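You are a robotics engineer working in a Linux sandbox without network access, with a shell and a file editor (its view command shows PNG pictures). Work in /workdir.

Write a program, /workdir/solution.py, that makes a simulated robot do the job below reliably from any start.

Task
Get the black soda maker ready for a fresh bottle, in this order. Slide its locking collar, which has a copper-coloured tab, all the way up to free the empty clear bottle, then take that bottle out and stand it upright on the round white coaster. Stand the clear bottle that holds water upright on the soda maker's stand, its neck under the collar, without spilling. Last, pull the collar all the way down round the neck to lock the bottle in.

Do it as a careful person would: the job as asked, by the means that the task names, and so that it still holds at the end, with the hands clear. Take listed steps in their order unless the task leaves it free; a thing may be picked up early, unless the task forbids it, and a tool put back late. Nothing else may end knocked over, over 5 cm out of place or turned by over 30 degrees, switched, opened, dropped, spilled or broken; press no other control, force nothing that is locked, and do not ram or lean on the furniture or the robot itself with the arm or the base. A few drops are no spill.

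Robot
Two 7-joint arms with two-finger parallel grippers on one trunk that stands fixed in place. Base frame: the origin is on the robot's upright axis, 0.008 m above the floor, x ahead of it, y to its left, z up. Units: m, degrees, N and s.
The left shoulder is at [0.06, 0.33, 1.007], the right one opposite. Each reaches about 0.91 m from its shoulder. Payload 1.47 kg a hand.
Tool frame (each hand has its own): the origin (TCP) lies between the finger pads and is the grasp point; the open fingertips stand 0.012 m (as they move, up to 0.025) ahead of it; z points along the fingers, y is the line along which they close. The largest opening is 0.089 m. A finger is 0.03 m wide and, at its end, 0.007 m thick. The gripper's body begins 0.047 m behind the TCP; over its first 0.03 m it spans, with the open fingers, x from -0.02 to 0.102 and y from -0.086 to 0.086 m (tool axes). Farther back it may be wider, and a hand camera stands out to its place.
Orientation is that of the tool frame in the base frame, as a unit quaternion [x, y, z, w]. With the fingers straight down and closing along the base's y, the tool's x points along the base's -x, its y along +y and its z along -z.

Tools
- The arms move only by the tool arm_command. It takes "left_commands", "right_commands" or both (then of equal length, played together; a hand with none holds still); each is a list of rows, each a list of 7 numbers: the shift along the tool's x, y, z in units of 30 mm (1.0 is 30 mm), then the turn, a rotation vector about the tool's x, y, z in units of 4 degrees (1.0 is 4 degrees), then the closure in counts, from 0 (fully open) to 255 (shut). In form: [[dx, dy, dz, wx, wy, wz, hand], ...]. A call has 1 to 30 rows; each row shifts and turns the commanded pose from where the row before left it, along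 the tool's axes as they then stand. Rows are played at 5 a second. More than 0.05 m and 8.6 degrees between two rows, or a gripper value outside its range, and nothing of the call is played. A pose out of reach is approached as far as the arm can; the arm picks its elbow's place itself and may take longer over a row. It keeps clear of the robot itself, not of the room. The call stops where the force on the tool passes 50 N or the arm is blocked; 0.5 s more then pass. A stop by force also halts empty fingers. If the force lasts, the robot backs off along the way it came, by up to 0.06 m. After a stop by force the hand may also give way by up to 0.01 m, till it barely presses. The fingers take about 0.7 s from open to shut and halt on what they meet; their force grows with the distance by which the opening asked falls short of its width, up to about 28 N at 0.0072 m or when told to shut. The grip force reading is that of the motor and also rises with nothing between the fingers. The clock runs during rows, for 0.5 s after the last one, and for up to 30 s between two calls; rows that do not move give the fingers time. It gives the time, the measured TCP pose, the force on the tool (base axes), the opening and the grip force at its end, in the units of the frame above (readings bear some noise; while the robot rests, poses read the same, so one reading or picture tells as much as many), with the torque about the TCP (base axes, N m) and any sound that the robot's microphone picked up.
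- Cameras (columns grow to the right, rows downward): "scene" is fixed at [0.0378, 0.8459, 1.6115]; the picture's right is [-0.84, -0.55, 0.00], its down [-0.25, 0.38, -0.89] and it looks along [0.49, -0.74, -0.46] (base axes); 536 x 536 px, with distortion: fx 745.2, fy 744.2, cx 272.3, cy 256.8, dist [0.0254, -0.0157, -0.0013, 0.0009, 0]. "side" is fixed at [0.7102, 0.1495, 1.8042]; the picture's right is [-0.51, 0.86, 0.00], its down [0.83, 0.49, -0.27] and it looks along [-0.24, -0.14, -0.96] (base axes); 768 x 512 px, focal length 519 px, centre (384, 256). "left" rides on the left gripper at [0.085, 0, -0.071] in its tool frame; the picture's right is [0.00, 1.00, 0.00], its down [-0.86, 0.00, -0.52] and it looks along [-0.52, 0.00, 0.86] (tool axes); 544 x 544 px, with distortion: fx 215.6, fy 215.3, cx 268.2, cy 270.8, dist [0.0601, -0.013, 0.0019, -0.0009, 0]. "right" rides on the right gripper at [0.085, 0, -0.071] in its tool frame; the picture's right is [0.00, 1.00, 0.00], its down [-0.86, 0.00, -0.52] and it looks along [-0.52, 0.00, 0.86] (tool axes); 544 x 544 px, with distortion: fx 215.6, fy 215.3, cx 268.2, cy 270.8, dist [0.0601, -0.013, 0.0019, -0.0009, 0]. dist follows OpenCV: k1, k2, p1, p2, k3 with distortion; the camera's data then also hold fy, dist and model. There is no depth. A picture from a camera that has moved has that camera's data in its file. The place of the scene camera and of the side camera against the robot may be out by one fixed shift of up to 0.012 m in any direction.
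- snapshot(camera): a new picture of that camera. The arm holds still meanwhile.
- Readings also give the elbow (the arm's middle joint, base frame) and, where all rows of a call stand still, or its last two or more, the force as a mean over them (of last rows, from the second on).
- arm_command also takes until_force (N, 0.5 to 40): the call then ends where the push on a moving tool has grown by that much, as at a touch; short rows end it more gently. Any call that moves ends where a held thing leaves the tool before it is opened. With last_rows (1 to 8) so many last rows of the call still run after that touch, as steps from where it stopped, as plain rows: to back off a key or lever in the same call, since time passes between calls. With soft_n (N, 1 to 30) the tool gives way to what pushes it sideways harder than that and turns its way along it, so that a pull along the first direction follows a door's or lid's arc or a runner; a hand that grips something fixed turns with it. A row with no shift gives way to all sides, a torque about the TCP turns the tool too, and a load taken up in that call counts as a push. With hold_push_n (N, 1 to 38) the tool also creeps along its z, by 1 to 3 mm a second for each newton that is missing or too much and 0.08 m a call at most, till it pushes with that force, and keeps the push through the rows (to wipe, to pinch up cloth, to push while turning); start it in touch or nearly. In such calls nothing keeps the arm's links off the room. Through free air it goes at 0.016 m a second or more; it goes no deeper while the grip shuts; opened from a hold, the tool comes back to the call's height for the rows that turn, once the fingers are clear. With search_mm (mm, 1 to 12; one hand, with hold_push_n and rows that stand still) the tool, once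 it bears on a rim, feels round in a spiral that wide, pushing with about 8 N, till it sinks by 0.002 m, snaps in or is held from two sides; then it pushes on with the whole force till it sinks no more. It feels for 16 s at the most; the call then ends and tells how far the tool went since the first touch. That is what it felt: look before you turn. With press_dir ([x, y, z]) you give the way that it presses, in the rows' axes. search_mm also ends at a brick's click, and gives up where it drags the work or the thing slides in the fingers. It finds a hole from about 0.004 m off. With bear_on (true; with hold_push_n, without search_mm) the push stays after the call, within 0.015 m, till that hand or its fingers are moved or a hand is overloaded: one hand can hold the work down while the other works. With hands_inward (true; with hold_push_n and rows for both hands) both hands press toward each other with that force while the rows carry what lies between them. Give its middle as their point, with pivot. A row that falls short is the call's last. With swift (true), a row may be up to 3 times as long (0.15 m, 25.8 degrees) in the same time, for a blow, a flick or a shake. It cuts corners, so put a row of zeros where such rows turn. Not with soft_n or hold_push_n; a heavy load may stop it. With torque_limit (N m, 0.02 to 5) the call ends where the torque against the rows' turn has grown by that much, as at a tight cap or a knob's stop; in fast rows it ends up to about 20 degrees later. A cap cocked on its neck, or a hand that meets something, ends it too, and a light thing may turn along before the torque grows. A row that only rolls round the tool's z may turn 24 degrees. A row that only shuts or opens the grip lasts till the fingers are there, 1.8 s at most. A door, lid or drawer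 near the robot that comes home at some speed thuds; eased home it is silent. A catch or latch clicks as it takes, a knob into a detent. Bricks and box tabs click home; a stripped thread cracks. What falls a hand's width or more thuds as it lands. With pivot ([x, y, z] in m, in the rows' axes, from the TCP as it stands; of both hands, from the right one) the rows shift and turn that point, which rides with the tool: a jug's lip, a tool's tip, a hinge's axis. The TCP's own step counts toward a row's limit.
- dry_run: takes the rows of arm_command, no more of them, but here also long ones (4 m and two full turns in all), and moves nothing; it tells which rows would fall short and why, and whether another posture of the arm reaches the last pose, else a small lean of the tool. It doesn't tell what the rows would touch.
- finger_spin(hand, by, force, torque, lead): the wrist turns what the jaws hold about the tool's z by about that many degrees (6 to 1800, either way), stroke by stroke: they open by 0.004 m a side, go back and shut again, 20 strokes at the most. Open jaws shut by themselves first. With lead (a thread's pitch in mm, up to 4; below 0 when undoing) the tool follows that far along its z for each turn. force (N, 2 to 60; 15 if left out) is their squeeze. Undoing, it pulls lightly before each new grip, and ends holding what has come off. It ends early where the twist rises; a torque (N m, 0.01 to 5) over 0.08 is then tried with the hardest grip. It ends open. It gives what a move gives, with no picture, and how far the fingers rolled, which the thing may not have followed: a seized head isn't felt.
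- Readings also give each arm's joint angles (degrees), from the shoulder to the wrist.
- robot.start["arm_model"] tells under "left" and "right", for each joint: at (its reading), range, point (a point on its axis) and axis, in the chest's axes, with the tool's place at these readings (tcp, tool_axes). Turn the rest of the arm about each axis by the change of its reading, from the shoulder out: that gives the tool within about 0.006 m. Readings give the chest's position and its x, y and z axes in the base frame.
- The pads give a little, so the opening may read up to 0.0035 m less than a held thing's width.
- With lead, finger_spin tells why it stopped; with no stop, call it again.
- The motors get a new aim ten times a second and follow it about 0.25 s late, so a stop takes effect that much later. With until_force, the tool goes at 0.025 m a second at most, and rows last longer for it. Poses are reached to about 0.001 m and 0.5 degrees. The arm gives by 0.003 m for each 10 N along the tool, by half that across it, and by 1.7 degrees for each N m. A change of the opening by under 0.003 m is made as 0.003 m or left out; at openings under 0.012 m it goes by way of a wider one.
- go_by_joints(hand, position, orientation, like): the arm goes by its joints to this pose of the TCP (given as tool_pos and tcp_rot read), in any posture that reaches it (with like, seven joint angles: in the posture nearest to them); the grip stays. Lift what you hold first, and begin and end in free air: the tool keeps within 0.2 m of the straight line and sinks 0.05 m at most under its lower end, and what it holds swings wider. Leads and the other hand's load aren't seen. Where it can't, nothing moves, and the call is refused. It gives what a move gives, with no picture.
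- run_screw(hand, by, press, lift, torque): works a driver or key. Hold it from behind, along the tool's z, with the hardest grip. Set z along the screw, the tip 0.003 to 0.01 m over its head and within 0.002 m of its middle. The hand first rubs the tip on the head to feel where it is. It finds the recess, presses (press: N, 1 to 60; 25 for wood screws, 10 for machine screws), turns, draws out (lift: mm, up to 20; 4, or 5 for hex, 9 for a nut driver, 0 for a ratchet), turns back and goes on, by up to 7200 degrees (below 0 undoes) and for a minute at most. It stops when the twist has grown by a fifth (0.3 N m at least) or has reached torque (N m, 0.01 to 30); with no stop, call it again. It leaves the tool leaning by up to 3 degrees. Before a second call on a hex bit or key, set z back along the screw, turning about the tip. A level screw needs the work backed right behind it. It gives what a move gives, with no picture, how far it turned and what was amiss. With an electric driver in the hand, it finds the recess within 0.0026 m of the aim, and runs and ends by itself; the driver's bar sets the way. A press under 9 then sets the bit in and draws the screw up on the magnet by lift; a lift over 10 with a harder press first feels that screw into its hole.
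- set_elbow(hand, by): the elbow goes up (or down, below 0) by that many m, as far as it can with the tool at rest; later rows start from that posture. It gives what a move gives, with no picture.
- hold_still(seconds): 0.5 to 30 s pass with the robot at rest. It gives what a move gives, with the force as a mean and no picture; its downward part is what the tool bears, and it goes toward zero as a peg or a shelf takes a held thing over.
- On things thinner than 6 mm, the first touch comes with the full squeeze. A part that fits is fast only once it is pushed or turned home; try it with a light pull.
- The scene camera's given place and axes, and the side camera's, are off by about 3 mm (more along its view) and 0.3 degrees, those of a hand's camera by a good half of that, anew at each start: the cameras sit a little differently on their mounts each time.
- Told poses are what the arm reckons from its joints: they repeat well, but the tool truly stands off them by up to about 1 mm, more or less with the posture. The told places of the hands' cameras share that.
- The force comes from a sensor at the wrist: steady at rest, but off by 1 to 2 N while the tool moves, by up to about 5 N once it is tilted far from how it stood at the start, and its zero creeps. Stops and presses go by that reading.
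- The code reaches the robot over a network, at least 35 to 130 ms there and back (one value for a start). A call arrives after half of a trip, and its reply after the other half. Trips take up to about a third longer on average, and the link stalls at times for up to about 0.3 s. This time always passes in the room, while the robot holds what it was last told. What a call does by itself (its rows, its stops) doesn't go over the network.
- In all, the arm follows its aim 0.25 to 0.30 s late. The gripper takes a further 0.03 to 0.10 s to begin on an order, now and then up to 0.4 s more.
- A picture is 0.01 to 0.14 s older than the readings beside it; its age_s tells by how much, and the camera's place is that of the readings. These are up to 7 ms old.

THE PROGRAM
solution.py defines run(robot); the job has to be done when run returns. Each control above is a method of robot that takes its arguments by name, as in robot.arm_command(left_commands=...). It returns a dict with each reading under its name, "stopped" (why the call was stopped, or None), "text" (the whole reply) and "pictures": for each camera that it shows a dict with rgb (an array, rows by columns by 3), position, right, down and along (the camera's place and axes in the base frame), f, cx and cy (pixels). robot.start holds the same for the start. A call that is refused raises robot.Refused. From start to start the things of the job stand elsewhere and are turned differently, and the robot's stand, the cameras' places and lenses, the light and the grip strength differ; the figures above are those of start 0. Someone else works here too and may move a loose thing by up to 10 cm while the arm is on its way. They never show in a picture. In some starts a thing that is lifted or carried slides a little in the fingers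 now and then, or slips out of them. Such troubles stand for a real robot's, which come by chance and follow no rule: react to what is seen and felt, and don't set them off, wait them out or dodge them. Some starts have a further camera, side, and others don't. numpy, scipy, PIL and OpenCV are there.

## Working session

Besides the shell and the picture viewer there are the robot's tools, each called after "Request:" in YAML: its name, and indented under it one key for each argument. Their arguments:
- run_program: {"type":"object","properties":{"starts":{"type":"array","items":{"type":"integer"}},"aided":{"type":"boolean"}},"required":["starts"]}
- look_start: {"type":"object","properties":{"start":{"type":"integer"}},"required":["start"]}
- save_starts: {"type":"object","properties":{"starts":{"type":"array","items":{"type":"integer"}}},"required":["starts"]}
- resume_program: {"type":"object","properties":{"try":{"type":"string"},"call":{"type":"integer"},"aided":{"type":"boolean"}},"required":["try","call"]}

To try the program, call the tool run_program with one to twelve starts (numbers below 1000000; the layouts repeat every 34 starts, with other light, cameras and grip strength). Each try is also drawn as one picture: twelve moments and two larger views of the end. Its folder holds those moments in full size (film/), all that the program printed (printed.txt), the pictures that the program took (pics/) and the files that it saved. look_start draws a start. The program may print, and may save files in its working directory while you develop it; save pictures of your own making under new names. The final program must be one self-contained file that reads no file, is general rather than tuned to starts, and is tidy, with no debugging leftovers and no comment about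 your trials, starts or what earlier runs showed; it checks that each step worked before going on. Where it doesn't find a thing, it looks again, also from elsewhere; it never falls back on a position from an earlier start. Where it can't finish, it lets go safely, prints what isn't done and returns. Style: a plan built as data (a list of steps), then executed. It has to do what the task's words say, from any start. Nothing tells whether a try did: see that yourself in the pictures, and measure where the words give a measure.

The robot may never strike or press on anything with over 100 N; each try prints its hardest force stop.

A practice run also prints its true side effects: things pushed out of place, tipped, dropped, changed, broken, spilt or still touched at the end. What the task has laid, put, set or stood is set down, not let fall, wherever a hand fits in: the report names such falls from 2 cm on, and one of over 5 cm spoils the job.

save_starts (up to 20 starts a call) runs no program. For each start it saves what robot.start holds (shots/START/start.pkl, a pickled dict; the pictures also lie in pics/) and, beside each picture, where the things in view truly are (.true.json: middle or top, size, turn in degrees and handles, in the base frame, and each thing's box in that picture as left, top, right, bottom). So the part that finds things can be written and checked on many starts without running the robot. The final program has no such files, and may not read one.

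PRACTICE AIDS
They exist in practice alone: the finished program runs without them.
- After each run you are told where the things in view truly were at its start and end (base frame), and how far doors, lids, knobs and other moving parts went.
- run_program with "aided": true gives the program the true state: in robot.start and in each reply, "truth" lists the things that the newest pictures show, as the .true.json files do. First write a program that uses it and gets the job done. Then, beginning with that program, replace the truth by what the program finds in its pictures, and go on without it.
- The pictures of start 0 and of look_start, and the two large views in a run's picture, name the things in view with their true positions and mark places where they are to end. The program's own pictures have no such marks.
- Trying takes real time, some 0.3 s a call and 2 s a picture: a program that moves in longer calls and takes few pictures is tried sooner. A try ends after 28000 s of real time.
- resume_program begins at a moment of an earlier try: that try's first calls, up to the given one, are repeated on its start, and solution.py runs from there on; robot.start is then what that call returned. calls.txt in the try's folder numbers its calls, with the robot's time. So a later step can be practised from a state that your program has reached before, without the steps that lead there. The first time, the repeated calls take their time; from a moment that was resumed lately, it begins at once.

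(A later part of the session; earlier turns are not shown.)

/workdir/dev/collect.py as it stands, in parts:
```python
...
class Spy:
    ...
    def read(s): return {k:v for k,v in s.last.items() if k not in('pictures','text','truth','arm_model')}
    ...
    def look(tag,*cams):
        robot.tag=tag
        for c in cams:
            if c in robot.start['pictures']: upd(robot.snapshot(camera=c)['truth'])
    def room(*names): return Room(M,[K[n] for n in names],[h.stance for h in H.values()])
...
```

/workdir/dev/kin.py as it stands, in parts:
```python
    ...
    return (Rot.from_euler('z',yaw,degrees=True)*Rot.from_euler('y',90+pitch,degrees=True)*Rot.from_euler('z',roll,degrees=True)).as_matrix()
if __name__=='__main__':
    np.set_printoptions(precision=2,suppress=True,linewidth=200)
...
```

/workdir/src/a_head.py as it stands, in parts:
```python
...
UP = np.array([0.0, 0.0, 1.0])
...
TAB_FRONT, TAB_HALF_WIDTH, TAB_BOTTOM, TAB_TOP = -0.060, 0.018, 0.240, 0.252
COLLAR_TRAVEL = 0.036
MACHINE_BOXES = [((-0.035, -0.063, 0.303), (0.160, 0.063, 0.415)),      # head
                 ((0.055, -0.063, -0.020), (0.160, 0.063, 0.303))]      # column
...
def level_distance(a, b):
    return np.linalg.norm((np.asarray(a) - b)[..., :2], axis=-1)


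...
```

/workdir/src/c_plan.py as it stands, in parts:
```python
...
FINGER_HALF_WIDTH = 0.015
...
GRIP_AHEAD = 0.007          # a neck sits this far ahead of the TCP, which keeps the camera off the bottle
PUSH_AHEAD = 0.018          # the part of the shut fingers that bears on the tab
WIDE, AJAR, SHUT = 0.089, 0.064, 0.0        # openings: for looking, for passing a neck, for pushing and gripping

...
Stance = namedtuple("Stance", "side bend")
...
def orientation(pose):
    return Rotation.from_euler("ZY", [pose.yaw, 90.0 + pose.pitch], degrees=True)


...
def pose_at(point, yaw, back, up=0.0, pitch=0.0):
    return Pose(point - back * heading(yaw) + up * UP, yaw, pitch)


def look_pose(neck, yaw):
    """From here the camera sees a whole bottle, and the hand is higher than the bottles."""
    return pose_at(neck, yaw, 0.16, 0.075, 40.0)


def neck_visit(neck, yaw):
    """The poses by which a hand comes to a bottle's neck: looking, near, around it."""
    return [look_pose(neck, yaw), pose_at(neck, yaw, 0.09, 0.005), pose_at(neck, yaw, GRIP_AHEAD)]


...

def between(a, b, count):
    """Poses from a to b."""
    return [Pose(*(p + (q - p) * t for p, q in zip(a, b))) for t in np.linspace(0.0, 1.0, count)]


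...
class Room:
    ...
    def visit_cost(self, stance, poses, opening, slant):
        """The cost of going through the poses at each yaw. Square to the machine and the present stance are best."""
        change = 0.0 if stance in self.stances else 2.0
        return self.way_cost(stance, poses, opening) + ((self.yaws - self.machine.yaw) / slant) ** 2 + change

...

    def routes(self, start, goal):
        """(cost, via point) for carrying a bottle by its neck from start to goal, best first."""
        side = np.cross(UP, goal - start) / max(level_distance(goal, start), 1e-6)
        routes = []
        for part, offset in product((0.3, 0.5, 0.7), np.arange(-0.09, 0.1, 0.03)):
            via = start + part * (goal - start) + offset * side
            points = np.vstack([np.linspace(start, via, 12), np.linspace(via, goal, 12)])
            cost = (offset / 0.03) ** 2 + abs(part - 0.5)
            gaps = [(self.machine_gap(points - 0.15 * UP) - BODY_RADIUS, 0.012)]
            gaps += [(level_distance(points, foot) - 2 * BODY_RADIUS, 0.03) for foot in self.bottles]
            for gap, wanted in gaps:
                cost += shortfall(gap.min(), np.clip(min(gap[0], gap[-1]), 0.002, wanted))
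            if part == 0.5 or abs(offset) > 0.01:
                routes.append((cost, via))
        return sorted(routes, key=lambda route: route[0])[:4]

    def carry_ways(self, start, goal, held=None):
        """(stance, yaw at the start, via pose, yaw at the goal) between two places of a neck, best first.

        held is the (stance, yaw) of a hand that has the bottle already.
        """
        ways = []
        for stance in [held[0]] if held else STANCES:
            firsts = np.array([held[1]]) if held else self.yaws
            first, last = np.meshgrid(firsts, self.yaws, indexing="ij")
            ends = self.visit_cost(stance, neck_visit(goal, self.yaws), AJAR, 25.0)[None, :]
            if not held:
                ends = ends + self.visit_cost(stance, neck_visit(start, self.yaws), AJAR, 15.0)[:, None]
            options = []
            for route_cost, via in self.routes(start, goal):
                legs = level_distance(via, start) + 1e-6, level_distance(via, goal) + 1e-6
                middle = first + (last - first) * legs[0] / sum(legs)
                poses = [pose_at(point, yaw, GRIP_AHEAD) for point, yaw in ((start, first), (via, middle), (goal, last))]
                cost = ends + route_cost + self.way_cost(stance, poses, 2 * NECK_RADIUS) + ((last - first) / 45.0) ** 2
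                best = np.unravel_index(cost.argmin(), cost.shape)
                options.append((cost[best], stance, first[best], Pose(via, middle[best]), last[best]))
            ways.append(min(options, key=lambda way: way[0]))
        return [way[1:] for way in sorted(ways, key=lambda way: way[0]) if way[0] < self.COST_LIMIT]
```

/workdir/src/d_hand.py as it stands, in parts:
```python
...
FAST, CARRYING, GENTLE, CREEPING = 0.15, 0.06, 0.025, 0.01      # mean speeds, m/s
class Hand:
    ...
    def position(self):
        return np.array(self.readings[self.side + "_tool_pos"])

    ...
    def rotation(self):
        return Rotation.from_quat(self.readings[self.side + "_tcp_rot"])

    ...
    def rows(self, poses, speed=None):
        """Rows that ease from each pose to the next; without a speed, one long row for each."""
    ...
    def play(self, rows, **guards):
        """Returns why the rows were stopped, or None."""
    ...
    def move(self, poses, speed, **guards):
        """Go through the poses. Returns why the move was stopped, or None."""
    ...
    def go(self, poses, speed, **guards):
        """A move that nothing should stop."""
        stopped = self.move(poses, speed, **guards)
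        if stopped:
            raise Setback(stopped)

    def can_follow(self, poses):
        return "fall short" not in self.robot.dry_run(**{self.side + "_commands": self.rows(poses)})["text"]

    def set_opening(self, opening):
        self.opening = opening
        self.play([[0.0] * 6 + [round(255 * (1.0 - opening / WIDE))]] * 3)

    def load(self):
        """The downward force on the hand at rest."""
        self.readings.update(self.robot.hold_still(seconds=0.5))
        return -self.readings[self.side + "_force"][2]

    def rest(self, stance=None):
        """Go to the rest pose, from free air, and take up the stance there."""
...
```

```bash
cd /workdir && cat src/d_hand.py && cat dev/collect.py && cat dev/cam.py && cat dev/e3.py
```

```text
# ---------------------------------------------------------------- moving a hand

FAST, CARRYING, GENTLE, CREEPING = 0.15, 0.06, 0.025, 0.01      # mean speeds, m/s


class Hand:
    """One arm with its gripper. Keeps the commanded pose, as the rows of a command are steps from it."""

    def __init__(self, robot, readings, side):
        self.robot, self.readings, self.side = robot, readings, side
        self.stance = Stance(side, 1 if readings[side + "_joint angles"][6] < 0 else -1)
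        self.opening = WIDE
        self.resting = False
        self.aim = self.position, self.rotation

    @property
    def position(self):
        return np.array(self.readings[self.side + "_tool_pos"])

    @property
    def rotation(self):
        return Rotation.from_quat(self.readings[self.side + "_tcp_rot"])

    @property
    def width(self):
        return self.readings[self.side + "_grip_width"]

    def rows(self, poses, speed=None):
        """Rows that ease from each pose to the next; without a speed, one long row for each."""
        closure = round(255 * (1.0 - self.opening / WIDE))
        position, rotation = self.aim
        rows = []
        for pose in poses:
            shift, turn = pose.position - position, (orientation(pose) * rotation.inv()).as_rotvec()
            count = int(5 * max(np.linalg.norm(shift), 0.31 * np.linalg.norm(turn)) / speed) + 1 if speed else 1
            time = np.linspace(0.0, 1.0, count + 1)
            for part in np.diff(time * time * (3 - 2 * time) if speed and speed > GENTLE else time):
                step = rotation.inv().apply([part * shift / 0.03, part * np.degrees(turn) / 4.0])
                rows.append(step.ravel().tolist() + [closure])
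                rotation = Rotation.from_rotvec(part * turn) * rotation
            position = pose.position
        return rows

    def play(self, rows, **guards):
        """Returns why the rows were stopped, or None."""
        for first in range(0, len(rows), 30):
            self.readings.update(self.robot.arm_command(**{self.side + "_commands": rows[first:first + 30]}, **guards))
            if self.readings["stopped"]:
                self.aim = self.position, self.rotation
                break
        return self.readings["stopped"]

    def move(self, poses, speed, **guards):
        """Go through the poses. Returns why the move was stopped, or None."""
        rows = self.rows(poses, speed)
        self.aim, self.resting = (poses[-1].position, orientation(poses[-1])), False
        stopped = self.play(rows, **guards)
        if not stopped and np.linalg.norm(self.position - self.aim[0]) > 0.012:
            raise Setback(f"the {self.side} hand fell short of its aim")
        return stopped

    def go(self, poses, speed, **guards):
        """A move that nothing should stop."""
        stopped = self.move(poses, speed, **guards)
        if stopped:
            raise Setback(stopped)

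    def can_follow(self, poses):
        return "fall short" not in self.robot.dry_run(**{self.side + "_commands": self.rows(poses)})["text"]

    def set_opening(self, opening):
        self.opening = opening
        self.play([[0.0] * 6 + [round(255 * (1.0 - opening / WIDE))]] * 3)

    def load(self):
        """The downward force on the hand at rest."""
        self.readings.update(self.robot.hold_still(seconds=0.5))
        return -self.readings[self.side + "_force"][2]

    def rest(self, stance=None):
        """Go to the rest pose, from free air, and take up the stance there."""
        self.opening = WIDE
        if not self.resting:
            self.go([rest_pose(self.stance)], FAST)
        if not self.resting or stance not in (None, self.stance):
            self.stance = stance or self.stance
            pose = rest_pose(self.stance)
            self.readings.update(self.robot.go_by_joints(
                hand=self.side, position=pose.position.tolist(), orientation=orientation(pose).as_quat().tolist(),
                like=rest_joints(self.stance)))
            self.aim = pose.position, orientation(pose)
        self.resting = True


import pickle
np.set_printoptions(precision=4,suppress=True,linewidth=200)
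class Spy:
    def __init__(s,robot):
        s.r=robot;s.start=robot.start;s.Refused=robot.Refused;s.meta=[];s.last=robot.start;s.tag='start';s.truth={}
        for c in robot.start['pictures']: s.meta.append(dict(cam=c,tag='start',truth=robot.start.get('truth'),read=s.read()))
    def read(s): return {k:v for k,v in s.last.items() if k not in('pictures','text','truth','arm_model')}
    def __getattr__(s,name):
        def f(**kw):
            r=getattr(s.r,name)(**kw)
            if name=='snapshot':
                s.meta.append(dict(cam=kw['camera'],tag=s.tag,truth=r.get('truth'),read=s.read()));pickle.dump(s.meta,open('meta.pkl','wb'))
                T=r.get('truth')
                if T:print('   pic',len(s.meta)-1,kw['camera'],s.tag,[(t['centre'][:2],t['foot_top_z'][0],t['tilt']) for t in T if t['name']=='soda bottle'],[t['centre'][:2] for t in T if 'coaster' in t['name']],[t['now'] for t in T if 'collar' in t['name']])
            elif name=='dry_run': print('   dry',r['text'])
            else:
                s.last=r;k=kw.get('hand') or ('left' if 'left_commands' in kw else 'right' if 'right_commands' in kw else s.k);s.k=k
                e=(Rotation.from_quat(r[k+'_tcp_rot']).as_euler('ZYZ',degrees=True)-[0,90,0]).round(1)
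                snd=[l for l in r['text'].split('\n') if not l.startswith(('left','right','clock','chest','stopped'))]
                print('  ',name[:4],k[0],r['clock'],r[k+'_tool_pos'],e,'F',r[k+'_force'],'M',r[k+'_moment'],'w',r[k+'_grip_width'],r[k+'_finger_force'],'q',np.round(r[k+'_joint angles']).astype(int),(r['stopped'] or '')[:130],snd or '')
            return r
        return f
def run(robot):
    robot=Spy(robot);rd=dict(robot.start);H={s:Hand(robot,rd,s) for s in SHOULDERS};G=GRIP_HEIGHT*UP
    T=robot.start['truth'];st=[t for t in T if t['name']=='soda maker stand'][0];M=Machine(st['top'],st['yaw']+90)
    K={'empty':M.stand}
    def upd(T):
        bs=[np.array([*t['centre'][:2],t['foot_top_z'][0]]) for t in T if t['name']=='soda bottle']
        if len(bs)==2: K['empty'],K['full']=bs
        elif bs and 'full' in K: K[min(('empty','full'),key=lambda n:level_distance(K[n],bs[0]))]=bs[0]
        for t in T:
            if 'coaster' in t['name']:K['coaster']=np.array(t['centre'])+0.003*UP
        if len(bs)==2 and sw[0] is None: sw[0]=level_distance(bs[0],M.stand)>0.02
        if len(bs)==2 and sw[0]: K['full'],K['empty']=bs
    sw=[None];upd(T)
    def look(tag,*cams):
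        robot.tag=tag
        for c in cams:
            if c in robot.start['pictures']: upd(robot.snapshot(camera=c)['truth'])
    def room(*names): return Room(M,[K[n] for n in names],[h.stance for h in H.values()])
    def use(stance):
        for h in H.values():
            if h.side!=stance.side:h.rest()
        h=H[stance.side]
        if h.stance!=stance:h.rest(stance)
        return h
    def slide(z0,z1,other):
        a,b=M.to_base([-.053,0,z0]),M.to_base([-.053,0,z1]);sg=np.sign(z1-z0)
        stance,yaw=room(other).tab_ways(a,b)[0];print('TAB',stance,yaw-M.yaw)
        h=use(stance);P=tab_visit(M,a,b,yaw);h.can_follow(P)
        h.go(P[:1],FAST);look('tab look',h.side)
        h.go([pose_at(a,yaw,0.075)],FAST);look('tab near',h.side);h.set_opening(SHUT)
        h.go(P[2:3],GENTLE,until_force=4)
        h.go([pose_at(b-sg*0.008*UP,yaw,PUSH_AHEAD)],GENTLE,until_force=40);h.load()
        h.move([pose_at(b+sg*0.008*UP,yaw,PUSH_AHEAD)],CREEPING,until_force=10);print('END',h.position[2]-M.stand[2],h.load())
        e=b-sg*0.006*UP
        h.go([pose_at(e,yaw,PUSH_AHEAD),pose_at(e,yaw,0.065)],CARRYING);h.set_opening(WIDE);look('tab after',h.side)
        h.go(P[:1],FAST);look('tab done',h.side)
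    def carry(name,goal,other):
        stance,y0,via,y1=room(other).carry_ways(K[name]+G,goal()+G)[0];print('CARRY',name,stance,y0-M.yaw,y1-M.yaw)
        h=use(stance);o=[s for s in H if s!=h.side][0];b=K[name]
        h.can_follow(neck_visit(b+G,y0)+[via]+neck_visit(goal()+G,y1)[::-1])
        def check():
            if level_distance(b,K[name])>0.01:
                h.go([look_pose(b+G,y0)],FAST);raise Setback('MOVED '+robot.tag)
        P=neck_visit(b+G,y0)
        h.go(P[:1],FAST);look(name+' look',h.side,o);check()
        h.opening=AJAR;h.go(P[1:2],FAST);look(name+' near',h.side);check()
        h.go(P[2:],GENTLE,until_force=4);look(name+' around',h.side)
        if level_distance(b,K[name])>0.01:h.go(P[1:2],FAST)
        check()
        f0=h.load();h.set_opening(SHUT)
        z=M.stand[2]+GRIP_HEIGHT+0.007
        at=lambda p,y,z=z:pose_at(np.array([p[0],p[1],z]),y,GRIP_AHEAD)
        try:
            h.go([at(b,y0)],GENTLE);print('WEIGHT',h.load()-f0);look(name+' lifted',h.side,o)
            h.go([at(via.position,via.yaw)],CARRYING);h.load();look(name+' via',h.side,o,'scene','side')
            for k in range(3):
                g=goal()
                h.go([at(g,y1)],CARRYING);look(name+' over',h.side,o,'scene','side')
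                if level_distance(g,goal())<0.005:break
                print('GOAL MOVED')
            h.move([at(g,y1,g[2]+GRIP_HEIGHT-0.008)],CREEPING,until_force=3 if name=='empty' else 7);print('DOWN',h.position[2]-g[2]);h.load()
        except Setback as e:
            print('SLIP?',e);h.load();look(name+' lost',h.side,o,'scene','side')
            y1=h.rotation.as_euler('ZYZ',degrees=True)[0];g=h.position+GRIP_AHEAD*heading(y1)-G
        h.set_opening(AJAR);look(name+' open',h.side)
        P=neck_visit(g+G,y1)
        h.go(P[1:2],CARRYING);look(name+' after',h.side);h.opening=WIDE
        h.go(P[:1],FAST);look(name+' done',h.side,o,'scene','side')
        if level_distance(K[name],goal())>0.008:raise Setback('NOT THERE')
    for h in H.values():h.rest()
    look('rest','left','right','scene','side')
    steps=[(slide,.218,.2615,'full'),(carry,'empty',lambda:K['coaster'],'full'),(carry,'full',lambda:M.stand,'empty'),(slide,.31,.267,'empty')]
    if M.to_local(K['full'])[1]<0.11:steps.insert(0,(carry,'full',lambda:M.to_base([-.08,.2,-.02]),'empty'))
    for f,*a in steps:
        for k in range(3):
            try:f(*a);break
            except Setback as e:print('SETBACK',e)
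        else:break
    for h in H.values():h.rest()
    look('end','left','right','scene','side')
    print('\n'*1+'.'*2500)
import numpy as np, cv2, pickle
def proj(P,X):
    X=np.asarray(X,float)-P['position']
    z=X@P['along'];x=X@P['right']/z;y=X@P['down']/z
    if 'dist' in P:
        k1,k2,p1,p2,k3=P['dist'];r2=np.minimum(x*x+y*y,4);g=1+k1*r2+k2*r2**2+k3*r2**3
        x,y=x*g+2*p1*x*y+p2*(r2+2*x*x),y*g+p1*(r2+2*y*y)+2*p2*x*y
    return np.stack([P['f']*x+P['cx'],P.get('fy',P['f'])*y+P['cy']],-1)
def rect(P,o,u,v,ur,vr,res=0.0004,grid=0.01,gam=0.7):
    a=np.arange(ur[0],ur[1],res);b=np.arange(vr[1],vr[0],-res)
    X=np.array(o)+a[None,:,None]*np.array(u)+b[:,None,None]*np.array(v)
    uv=proj(P,X).astype(np.float32)
    im=cv2.remap(P['rgb'],uv[...,0],uv[...,1],cv2.INTER_CUBIC)
    im=(255*(im/255.)**gam).astype(np.uint8)
    for g in np.arange(np.ceil(ur[0]/grid)*grid,ur[1],grid):
        x=int(round((g-ur[0])/res))
        for h in np.arange(np.ceil(vr[0]/grid)*grid,vr[1],grid):
            y=int(round((vr[1]-h)/res));cv2.circle(im,(x,y),1,(255,0,0) if abs(g)>1e-6 else (0,255,0),-1)
        if round(g*100)%2==0:cv2.putText(im,'%d'%round(g*1000),(x-10,12),0,0.4,(255,255,0))
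    for h in np.arange(np.ceil(vr[0]/grid)*grid,vr[1],grid):
        y=int(round((vr[1]-h)/res));cv2.putText(im,'%d'%round(h*1000),(0,y+4),0,0.4,(0,255,0))
    return im
def facing(P,o):
    d=np.array(o)-P['position'];d[2]=0;d/=np.linalg.norm(d);return np.array([d[1],-d[0],0])
def save(im,n='/workdir/v/z.png'): cv2.imwrite(n,im[...,::-1])
import sys;sys.path.insert(0,'/workdir')
import json,glob
def shot(s):
    st=pickle.load(open(f'/workdir/shots/{s}/start.pkl','rb'))
    T={}
    for f in sorted(glob.glob(f'/workdir/shots/{s}/pics/*.true.json')):
        for t in json.load(open(f))['things']: T[t['name']+str(t.get('centre',t.get('top')))]=t
    return st,parse(list(T.values()))
def parse(T):
    stand=[t for t in T if t['name']=='soda maker stand'][0];S=np.array(stand['top']);a=np.radians(stand['yaw']+90)
    co=[t for t in T if 'coaster' in t['name']][0]
    b=max([t for t in T if t['name']=='soda bottle'],key=lambda t:np.hypot(t['centre'][0]-S[0],t['centre'][1]-S[1]))
    return dict(S=S,yaw=stand['yaw']+90,ex=np.array([np.cos(a),np.sin(a),0]),ey=np.array([-np.sin(a),np.cos(a),0]),co=np.array([*co['centre'][:2],co['foot_top_z'][1]]),b=np.array([*b['centre'][:2],b['foot_top_z'][0]]))
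def run(robot):
    robot=Spy(robot);rd=dict(robot.start);h=Hand(robot,rd,'right');h.opening=SHUT;g=Hand(robot,rd,'left');g.opening=SHUT
    M=Machine([0.725,-0.086,0.782],-5)
    def tr():
        r=robot.r.snapshot(camera='scene')
        print([(t['name'][-6:],t.get('centre',t.get('top')),t.get('now',t.get('tilt'))) for t in r['truth'] if 'maker ' in t['name']])
    def top(z,yaw=-12.,pitch=25.):
        R=orientation(Pose(0,yaw,pitch));return Pose(M.to_base([0.0,0,z])-R.apply([0.015,0,0.025]),yaw,pitch)
    g.can_follow([top(0.45),top(0.39)])
    a=top(0.45);g.go([a._replace(position=a.position-0.1*heading(-12.)),a,top(0.42)],FAST);robot.snapshot(camera='left')
    g.play(g.rows([top(0.385)],CREEPING),until_force=3);print('touch',g.position[2]-top(0).position[2]);tr()
    g.play([[0]*6+[255]]*10,hold_push_n=25,bear_on=True,press_dir=g.rotation.inv().apply(-UP).tolist());print(rd['text'][-400:]);tr()
    p=h.position
    for dz in (12,18,24,30,36,42,48,54,60,66):
        h.play(h.rows([Pose(p+dz*0.001*UP,-5.0)],CREEPING));h.aim=(p+dz*0.001*UP,orientation(Pose(0,-5.)))
        print('   left',rd['left_force'],rd['left_tool_pos']);tr()
        if rd['right_force'][2]<-34:break
    h.aim=h.position,h.rotation
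    print(' '*2500)
```

View /workdir/start0/pics/000_scene.png

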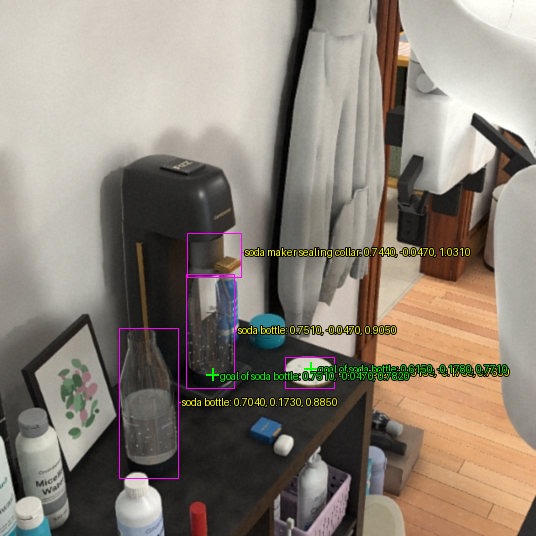

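```bash
cd /workdir && cat dev/mos.py dev/plantest.py dev/spy.py; ls runs/005_start1/pics | head -80; ls shots/1 shots/1/pics; python3 -c "
import json;print(json.dumps(json.load(open('/workdir/shots/1/pics/000_scene.true.json')))[:3000])"
```

```text
import sys,pickle,numpy as np
from PIL import Image
P=pickle.load(open(sys.argv[1]+'/pics.pkl','rb'))
idx=[int(a) for a in sys.argv[2:]] or range(len(P))
n=len(idx);c=min(n,3);r=(n+c-1)//c
M=Image.new('RGB',(544*c,544*r))
for k,i in enumerate(idx):
    im=Image.fromarray(P[i]['rgb'])
    if P[i]['down'][2]>0: im=im.rotate(180)
    M.paste(im,(k%c*544,k//c*544))
M.save('/workdir/v/m.png')
import sys,time
exec(open('/workdir/src/a_head.py').read());exec(open('/workdir/src/c_plan.py').read())
from cam import shot
from kin import Kin
np.set_printoptions(precision=0,suppress=True,linewidth=200)
K={s:Kin(s) for s in SHOULDERS}
def sim(stance,poses):
    k=K[stance.side];p=rest_pose(stance);q,e=k.ik(p.position,orientation(p).as_matrix(),rest_joints(stance))
    Q=[];em=0
    for a,b in zip([p]+poses,poses):
        for x in between(a,b,8):
            q,e=k.ik(x.position,orientation(x).as_matrix(),q);Q.append(q);em=max(e,em)
    Q=np.array(Q)
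    return '%s%+d %d %d %d %d%s'%(stance.side[0],stance.bend,Q[:,3].max(),abs(Q[:,4]).max(),Q[:,5].min(),abs(Q[:,6]).max(),' ERR' if em>1e-3 else '')
for st in STANCES:
    p=rest_pose(st);print(st,K[st.side].ik(p.position,orientation(p).as_matrix(),rest_joints(st))[0])
for s,turn in [(s,0) for s in (0,2,3,6,7,9,10,14,16,17,18,23,24,29)]+[(s,-44) for s in (0,10,16,24)]:
    _,T=shot(s);M=Machine(T['S'],T['yaw']);b=T['b'];co=T['co']
    if turn:
        M2=Machine([0.69,-0.1,M.stand[2]],turn);b=M2.to_base(M.to_local(b));co=M2.to_base(M.to_local(co));M=M2
    rest=STANCES[:2];G=GRIP_HEIGHT*UP;out=[];t=time.time()
    for obst,a,g,h in(([b],M.stand,co,(.218,.262)),([co],b,M.stand,(.31,.266))):
        lo,hi=[M.to_base([-.053,0,z]) for z in h]
        R=Room(M,obst,rest)
        w=R.tab_ways(lo,hi)
        out.append('tab %d %s'%(w[0][1]-M.yaw,sim(w[0][0],tab_visit(M,lo,hi,w[0][1]))) if w else 'NONE')
        w=R.carry_ways(a+G,g+G)
        if not w: out.append('NONE');continue
        stc,y0,via,y1=w[0]
        out.append('%d>%d %s'%(y0-M.yaw,y1-M.yaw,sim(stc,neck_visit(a+G,y0)+[via]+neck_visit(g+G,y1)[::-1])))
    print(s,turn,' | '.join(out))
import pickle
np.set_printoptions(precision=4,suppress=True,linewidth=200)
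class Spy:
    def __init__(s,robot):
        s.r=robot;s.start=robot.start;s.Refused=robot.Refused;s.meta=[];s.last=robot.start;s.tag='start';s.truth={}
        for c in robot.start['pictures']: s.meta.append(dict(cam=c,tag='start',truth=robot.start.get('truth'),read=s.read()))
    def read(s): return {k:v for k,v in s.last.items() if k not in('pictures','text','truth','arm_model')}
    def __getattr__(s,name):
        def f(**kw):
            r=getattr(s.r,name)(**kw)
            if name=='snapshot':
                s.meta.append(dict(cam=kw['camera'],tag=s.tag,truth=r.get('truth'),read=s.read()));pickle.dump(s.meta,open('meta.pkl','wb'))
                T=r.get('truth')
                if T:print('   pic',len(s.meta)-1,kw['camera'],s.tag,[(t['centre'][:2],t['foot_top_z'][0],t['tilt']) for t in T if t['name']=='soda bottle'],[t['centre'][:2] for t in T if 'coaster' in t['name']],[t['now'] for t in T if 'collar' in t['name']])
            elif name=='dry_run': print('   dry',r['text'])
            else:
                s.last=r;k=kw.get('hand') or ('left' if 'left_commands' in kw else 'right' if 'right_commands' in kw else s.k);s.k=k
                e=(Rotation.from_quat(r[k+'_tcp_rot']).as_euler('ZYZ',degrees=True)-[0,90,0]).round(1)
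                snd=[l for l in r['text'].split('\n') if not l.startswith(('left','right','clock','chest','stopped'))]
                print('  ',name[:4],k[0],r['clock'],r[k+'_tool_pos'],e,'F',r[k+'_force'],'M',r[k+'_moment'],'w',r[k+'_grip_width'],r[k+'_finger_force'],'q',np.round(r[k+'_joint angles']).astype(int),(r['stopped'] or '')[:130],snd or '')
            return r
        return f
000_left.json
000_left.png
000_right.json
000_right.png
000_scene.json
000_scene.png
000_side.json
000_side.png
006_left.json
006_left.png
007_right.json
007_right.png
008_scene.json
008_scene.png
009_side.json
009_side.png
012_right.json
012_right.png
015_right.json
015_right.png
026_right.json
026_right.png
029_right.json
029_right.png
032_right.json
032_right.png
033_left.json
033_left.png
035_right.json
035_right.png
038_right.json
038_right.png
043_right.json
043_right.png
044_left.json
044_left.png
048_right.json
048_right.png
049_left.json
049_left.png
050_scene.json
050_scene.png
051_side.json
051_side.png
053_right.json
053_right.png
054_left.json
054_left.png
055_scene.json
055_scene.png
056_side.json
056_side.png
061_right.json
061_right.png
063_right.json
063_right.png
065_right.json
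065_right.png
066_left.json
066_left.png
067_scene.json
067_scene.png
068_side.json
068_side.png
074_left.json
074_left.png
075_right.json
075_right.png
077_left.json
077_left.png
080_left.json
080_left.png
086_left.json
086_left.png
087_right.json
087_right.png
090_left.json
090_left.png
091_right.json
091_right.png
shots/1:
pics
start.pkl

shots/1/pics:
000_left.json
000_left.png
000_left.true.json
000_right.json
000_right.png
000_right.true.json
000_scene.json
000_scene.png
000_scene.true.json
000_side.json
000_side.png
000_side.true.json
{"time_s": 0.0, "things": [{"name": "soda maker sealing collar", "centre": [0.711, -0.044, 1.048], "handles": [[0.667, -0.046, 1.045]], "moves": "slides", "axis": [0.0, 0.0, -1.0], "now": 0.0358, "shut_open": [0.0, 0.036], "box": [101, 230, 174, 283]}, {"name": "soda bottle", "centre": [0.717, -0.044, 0.922], "size": [0.082, 0.081, 0.245], "yaw": 3.0, "tilt": 0, "foot_top_z": [0.799, 1.044], "box": [107, 274, 175, 400]}, {"name": "blank coaster", "centre": [0.549, -0.226, 0.782], "size": [0.096, 0.096, 0.006], "yaw": -165.0, "tilt": 0, "foot_top_z": [0.779, 0.785], "box": [242, 301, 296, 339]}, {"name": "soda bottle", "centre": [0.567, 0.18, 0.902], "size": [0.082, 0.081, 0.245], "yaw": 54.0, "tilt": 0, "foot_top_z": [0.779, 1.024], "box": [171, 392, 247, 536]}, {"name": "soda maker stand", "top": [0.717, -0.044, 0.799], "size": [0.04, 0.04], "yaw": -87.0}]}
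```

```bash
cd /workdir && cat runs/005_start1/pics/012_right.json; cat > dev/data.py <<'E'
import pickle,glob,json,os,numpy as np,cv2
def load_pic(png):
    P=json.load(open(png[:-4]+'.json'))
    P=P.get('camera',P) if isinstance(P.get('camera'),dict) else P
    P['rgb']=cv2.imread(png)[...,::-1].copy()
    return P
def run_meta(run):
    meta=pickle.load(open(f'/workdir/runs/{run}/meta.pkl','rb'))
    fs=sorted(glob.glob(f'/workdir/runs/{run}/pics/*.png'))
    later=[f for f in fs if not os.path.basename(f).startswith('000_')]
    k=0
    for m in meta:
        if m['tag']=='start' and k==0: m['png']=f'/workdir/runs/{run}/pics/000_{m["cam"]}.png'
        else: m['png']=later[k];k+=1
        assert m['png'].endswith(m['cam']+'.png')
    return meta
def mosaic(ims,names=None,c=3,out='/workdir/v/m.png',size=544):
    r=(len(ims)+c-1)//c;M=np.zeros((size*r,size*c,3),np.uint8)
    for k,im in enumerate(ims):
        s=size/max(im.shape[:2])
        if s!=1: im=cv2.resize(im,None,fx=s,fy=s,interpolation=cv2.INTER_AREA if s<1 else cv2.INTER_CUBIC)[:size,:size]
        im=np.ascontiguousarray(im)
        if names: cv2.putText(im,str(names[k]),(4,16),0,0.55,(255,255,0),2)
        M[k//c*size:k//c*size+im.shape[0],k%c*size:k%c*size+im.shape[1]]=im
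    cv2.imwrite(out,M[...,::-1])
def upright(P,im=None):
    im=P['rgb'] if im is None else im
    return im[::-1,::-1].copy() if P['down'][2]>0 else im
if __name__=='__main__':
    import sys
    meta=run_meta(sys.argv[1])
    if len(sys.argv)==2:
        print([(i,m['cam'],m['tag']) for i,m in enumerate(meta)])
    else:
        idx=[int(a) for a in sys.argv[2:]]
        mosaic([upright(load_pic(meta[i]['png'])) for i in idx],['%d %s %s'%(i,meta[i]['cam'],meta[i]['tag']) for i in idx],c=min(3,len(idx)))
E
python3 dev/data.py 005_start1
```

```text
{"position": [0.4476, -0.0569, 1.0936], "right": [-0.0533, 0.9986, 0.0024], "down": [0.1568, 0.006, 0.9876], "along": [0.9862, 0.053, -0.1569], "f": 215.6, "cx": 268.2, "cy": 270.8, "fy": 215.3, "dist": [0.0601, -0.013, 0.0019, -0.0009, 0], "model": "radial", "age_s": 0.104}[(0, 'scene', 'start'), (1, 'right', 'start'), (2, 'left', 'start'), (3, 'side', 'start'), (4, 'left', 'rest'), (5, 'right', 'rest'), (6, 'scene', 'rest'), (7, 'side', 'rest'), (8, 'right', 'tab look'), (9, 'right', 'tab near'), (10, 'right', 'tab after'), (11, 'right', 'tab done'), (12, 'right', 'empty look'), (13, 'left', 'empty look'), (14, 'right', 'empty near'), (15, 'right', 'empty around'), (16, 'right', 'empty lifted'), (17, 'left', 'empty lifted'), (18, 'right', 'empty via'), (19, 'left', 'empty via'), (20, 'scene', 'empty via'), (21, 'side', 'empty via'), (22, 'right', 'empty over'), (23, 'left', 'empty over'), (24, 'scene', 'empty over'), (25, 'side', 'empty over'), (26, 'right', 'empty open'), (27, 'right', 'empty after'), (28, 'right', 'empty done'), (29, 'left', 'empty done'), (30, 'scene', 'empty done'), (31, 'side', 'empty done'), (32, 'left', 'full look'), (33, 'right', 'full look'), (34, 'left', 'full near'), (35, 'left', 'full around'),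 (36, 'left', 'full lifted'), (37, 'right', 'full lifted'), (38, 'left', 'full via'), (39, 'right', 'full via'), (40, 'scene', 'full via'), (41, 'side', 'full via'), (42, 'left', 'full over'), (43, 'right', 'full over'), (44, 'scene', 'full over'), (45, 'side', 'full over'), (46, 'left', 'full open'), (47, 'left', 'full after'), (48, 'left', 'full done'), (49, 'right', 'full done'), (50, 'scene', 'full done'), (51, 'side', 'full done'), (52, 'right', 'tab look'), (53, 'right', 'tab near'), (54, 'right', 'tab after'), (55, 'right', 'tab done'), (56, 'left', 'end'), (57, 'right', 'end'), (58, 'scene', 'end'), (59, 'side', 'end')]
```

```bash
cd /workdir && python3 dev/data.py 005_start1 4 5 7 8 9 10 && cp v/m.png v/m1.png && python3 dev/data.py 005_start1 15 18 22 27 28 32 && cp v/m.png v/m2.png && python3 dev/data.py 005_start1 34 35 42 47 48 53 && cp v/m.png v/m3.png
```

```text
(no output)
```

View /workdir/v/m1.png

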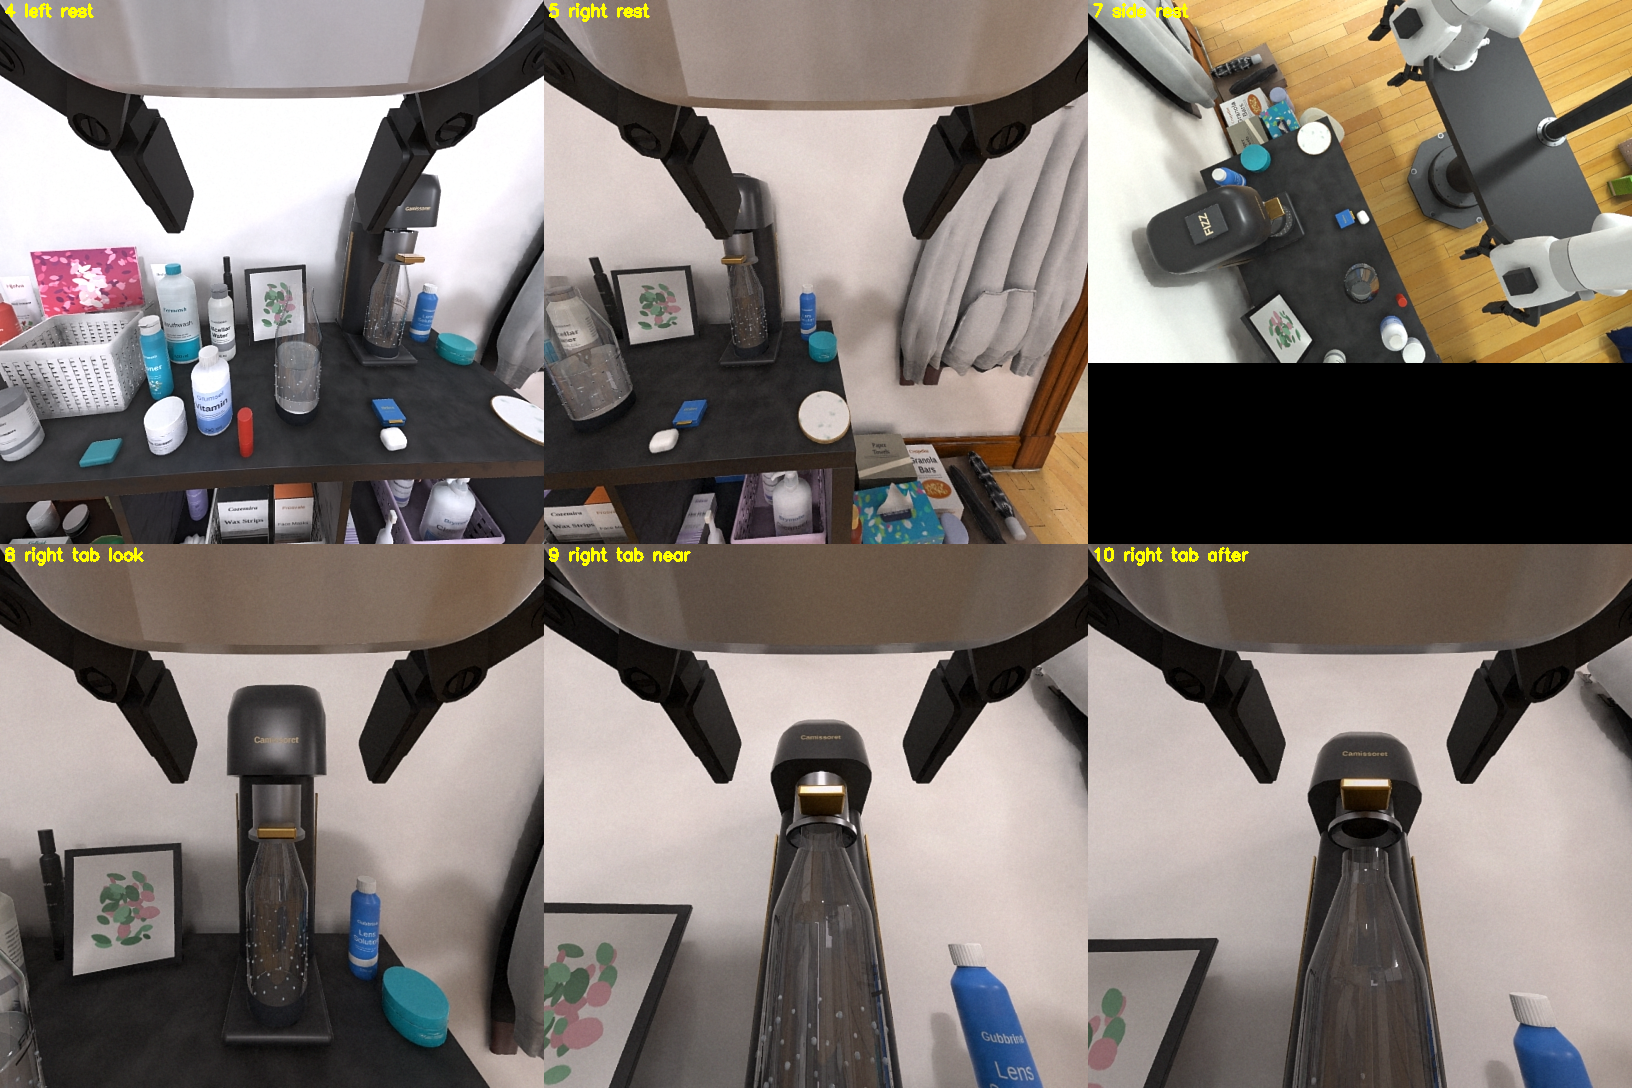

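View /workdir/v/m2.png

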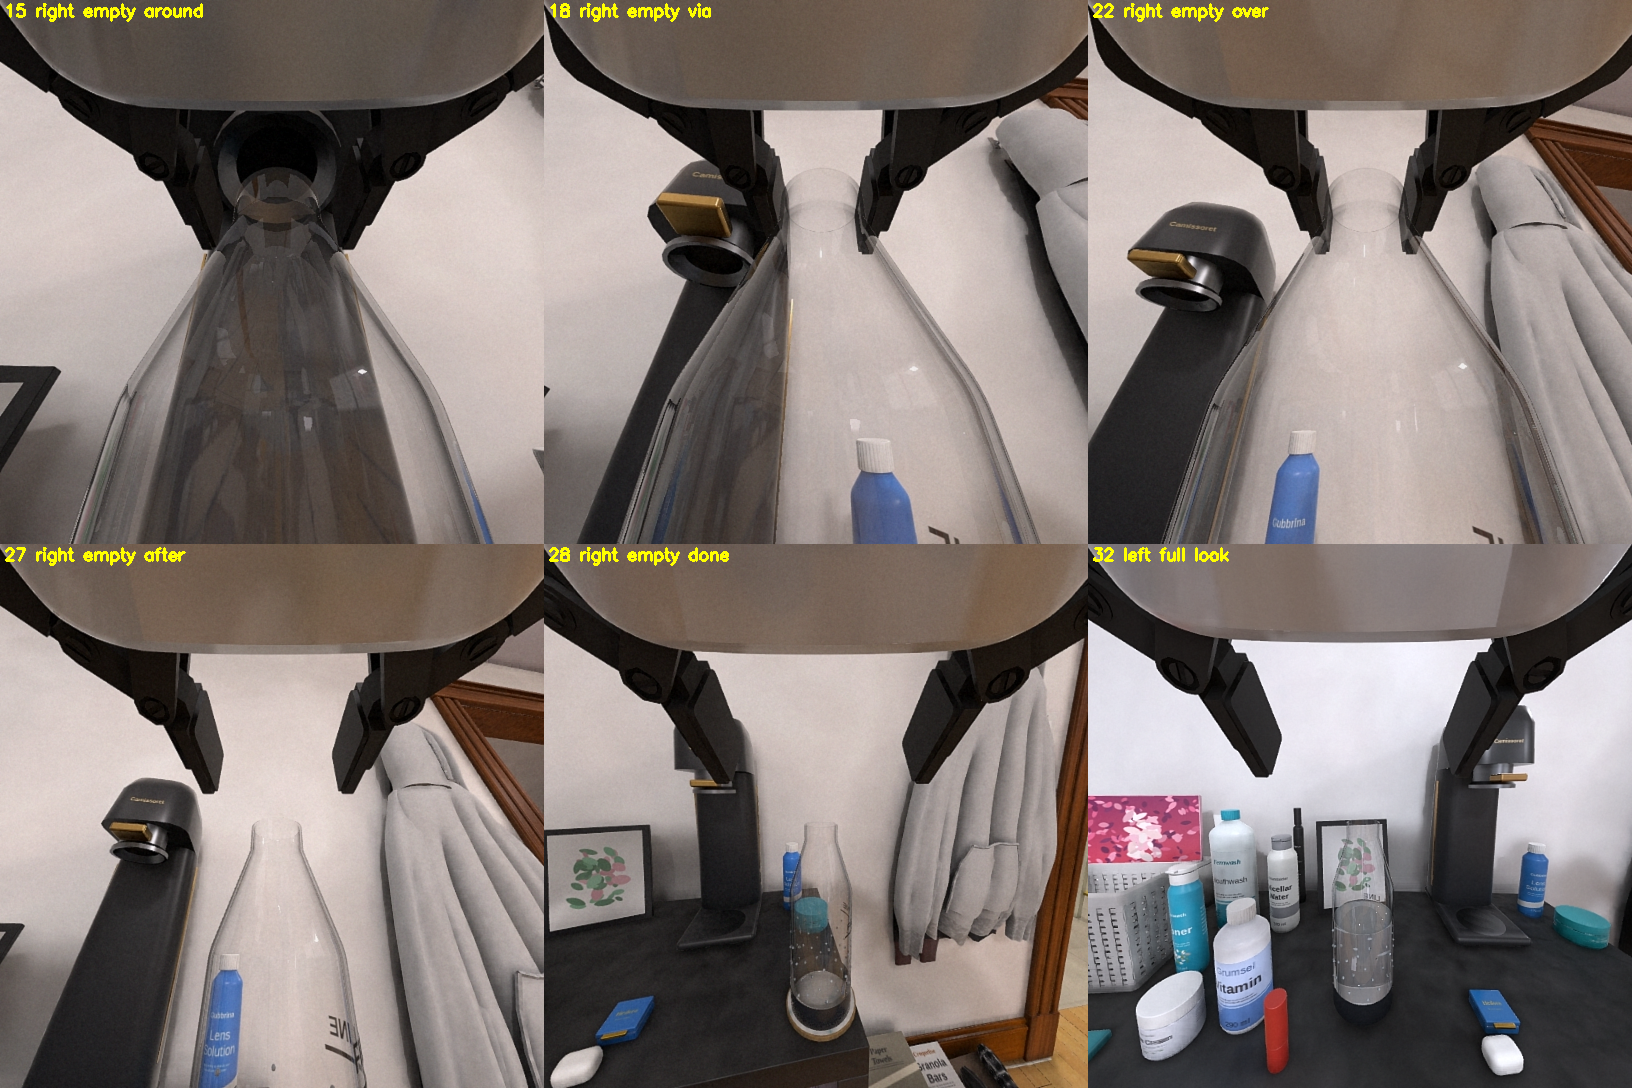

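View /workdir/v/m3.png

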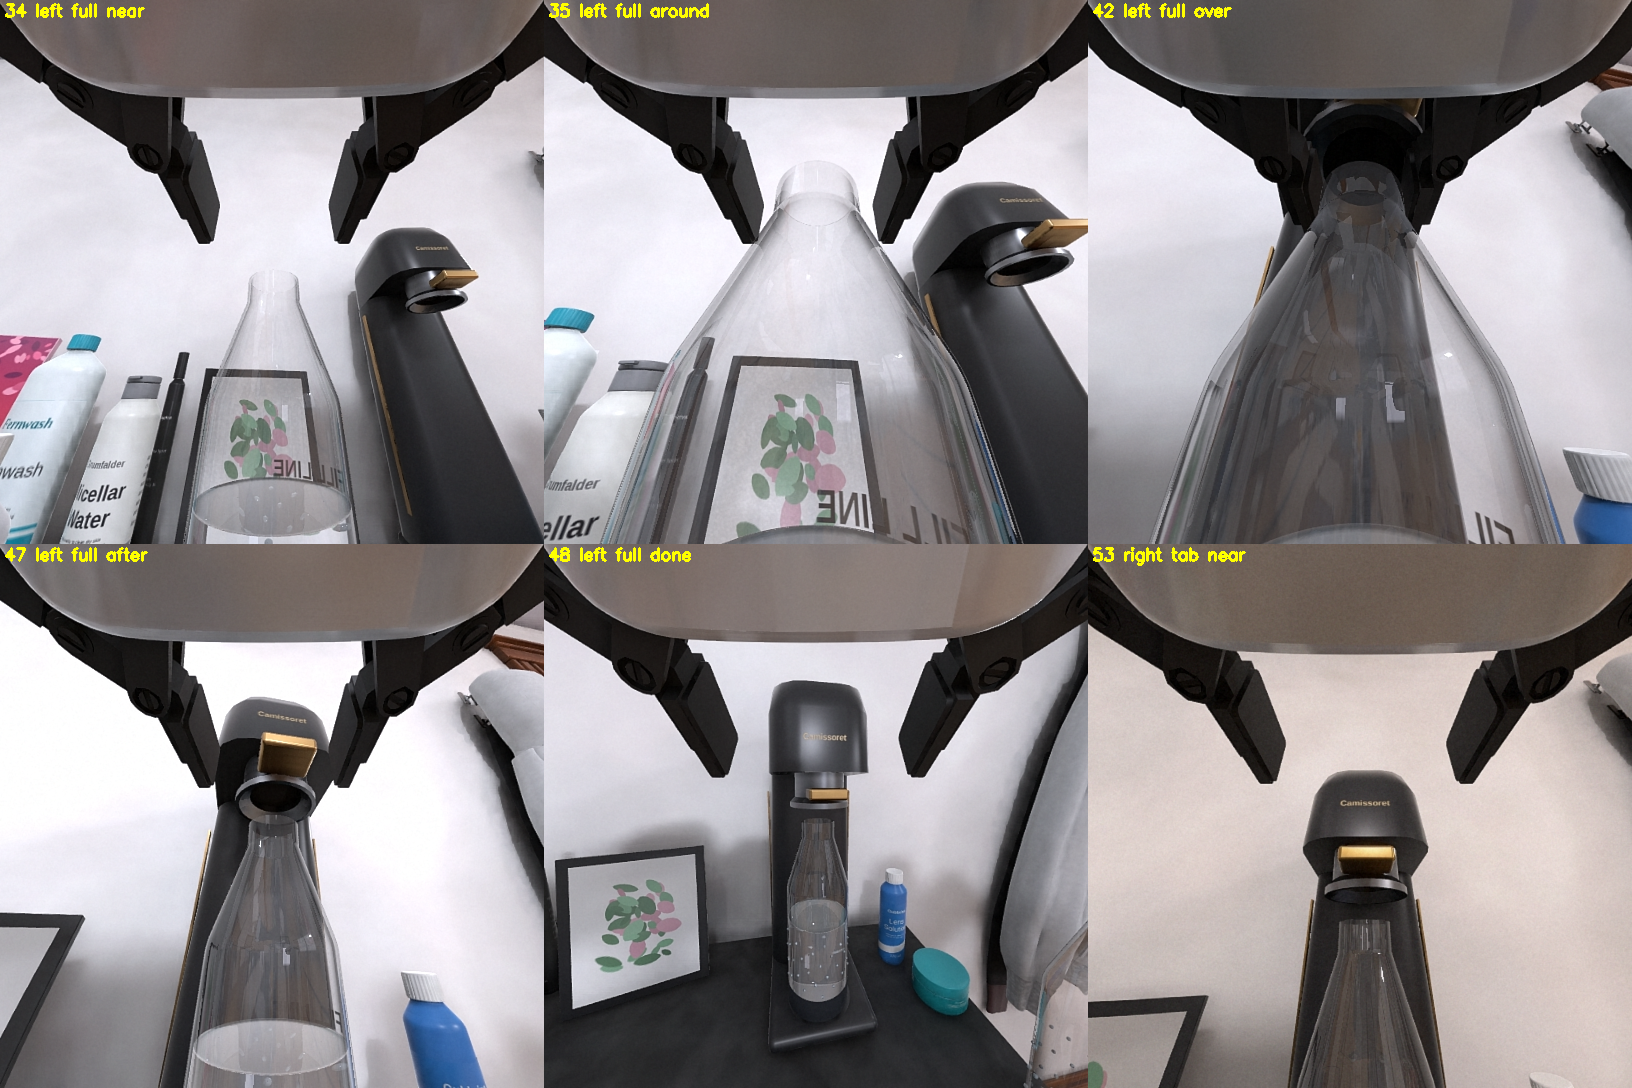

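```bash
cd /workdir && python3 - <<'E'
s=open('src/c_plan.py').read()
s=s.replace('''def neck_visit(neck, yaw):
    """The poses by which a hand comes to a bottle's neck: looking, near, around it."""
    return [look_pose(neck, yaw), pose_at(neck, yaw, 0.09, 0.005), pose_at(neck, yaw, GRIP_AHEAD)]
''','''def neck_visit(machine, neck, yaw):
    """The poses by which a hand comes to a bottle's neck: looking, near, around it.

    Under the collar it comes in level; elsewhere it comes down at a slant, over the things that stand about.
    """
    rise = 0.005 if level_distance(neck, machine.stand) < 0.07 else 0.045
    return [look_pose(neck, yaw), pose_at(neck, yaw, 0.09, rise), pose_at(neck, yaw, GRIP_AHEAD)]
''')
s=s.replace('''def between(a, b, count):''','''def top_visit(machine, yaw):
    """The poses by which shut fingertips come down on the machine's head, in front of its button: away, over, on."""
    pitch = np.radians(STEADY_PITCH)
    back = FINGERTIP_AHEAD * np.cos(pitch) - FINGER_HALF_WIDTH * np.sin(pitch)
    up = FINGERTIP_AHEAD * np.sin(pitch) + FINGER_HALF_WIDTH * np.cos(pitch)
    return [pose_at(machine.stand + HEAD_TOP * UP, yaw, back + away, up + over, STEADY_PITCH)
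            for away, over in ((0.10, 0.05), (0.0, 0.025), (0.0, -0.012))]


def between(a, b, count):''')
s=s.replace('''WIDE, AJAR''','''FINGERTIP_AHEAD = 0.025
STEADY_PITCH = 25.0
WIDE, AJAR''',1)
s=s.replace('neck_visit(goal, self.yaws)','neck_visit(self.machine, goal, self.yaws)').replace('neck_visit(start, self.yaws)','neck_visit(self.machine, start, self.yaws)')
s=s.replace('''    def routes(self''','''    def top_ways(self, side):
        """(stance, yaw) for steadying the machine with this hand, best first."""
        ways = []
        for stance in (Stance(side, 1), Stance(side, -1)):
            cost = self.visit_cost(stance, top_visit(self.machine, self.yaws)[:2], SHUT, 15.0)
            ways.append((cost.min(), stance, self.yaws[cost.argmin()]))
        return [way[1:] for way in sorted(ways)]

    def routes(self''')
open('src/c_plan.py','w').write(s)
s=open('src/a_head.py').read()
s=s.replace('COLLAR_TRAVEL = 0.036','COLLAR_TRAVEL = 0.036\nHEAD_TOP = 0.398')
open('src/a_head.py','w').write(s)
s=open('dev/collect.py').read()
s=s.replace('neck_visit(','neck_visit(M,')
a=s.index("        h.go([pose_at(b-sg*0.008*UP");b=s.index("        h.go(P[:1],FAST);look('tab done'")
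s=s[:a]+'''        def push(f,sp=CREEPING):
            p=pose_at(b+sg*(0.006+0.0008*f)*UP,yaw,PUSH_AHEAD);rows=h.rows([p],sp);h.aim=p.position,orientation(p)
            h.play(rows,until_force=f);print('END',f,h.position[2]-M.stand[2],h.load());return sg*(b[2]-h.position[2])<0.004
        g=None
        if not push(6):
            print('STIFF')
            if sg>0:
                st,y=room(other).top_ways([s for s in H if s!=h.side][0])[0];g=H[st.side];print('TOP',st,y-M.yaw);g.rest(st);g.opening=SHUT
                Q=top_visit(M,y);g.can_follow(Q);g.go(Q[:2],FAST);g.move(Q[2:],CREEPING,until_force=3)
                g.play([[0]*6+[255]]*10,hold_push_n=30,bear_on=True,press_dir=g.rotation.inv().apply(-UP).tolist())
            for f in (12,20,28,36):
                if push(f):break
        e=b.copy();e[2]=h.position[2]-sg*0.006
        h.go([pose_at(e,yaw,PUSH_AHEAD),pose_at(e,yaw,0.065)],CARRYING)
        if g:g.go(Q[1::-1],FAST);g.rest()
        h.set_opening(WIDE);look('tab after',h.side)
'''+s[b:]
s=s.replace("'.'*2500","' '*2500")
open('dev/collect.py','w').write(s)
E
cat src/a_head.py src/c_plan.py src/d_hand.py dev/collect.py > solution.py; python3 -c "import solution"
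```

```text
(no output)
```

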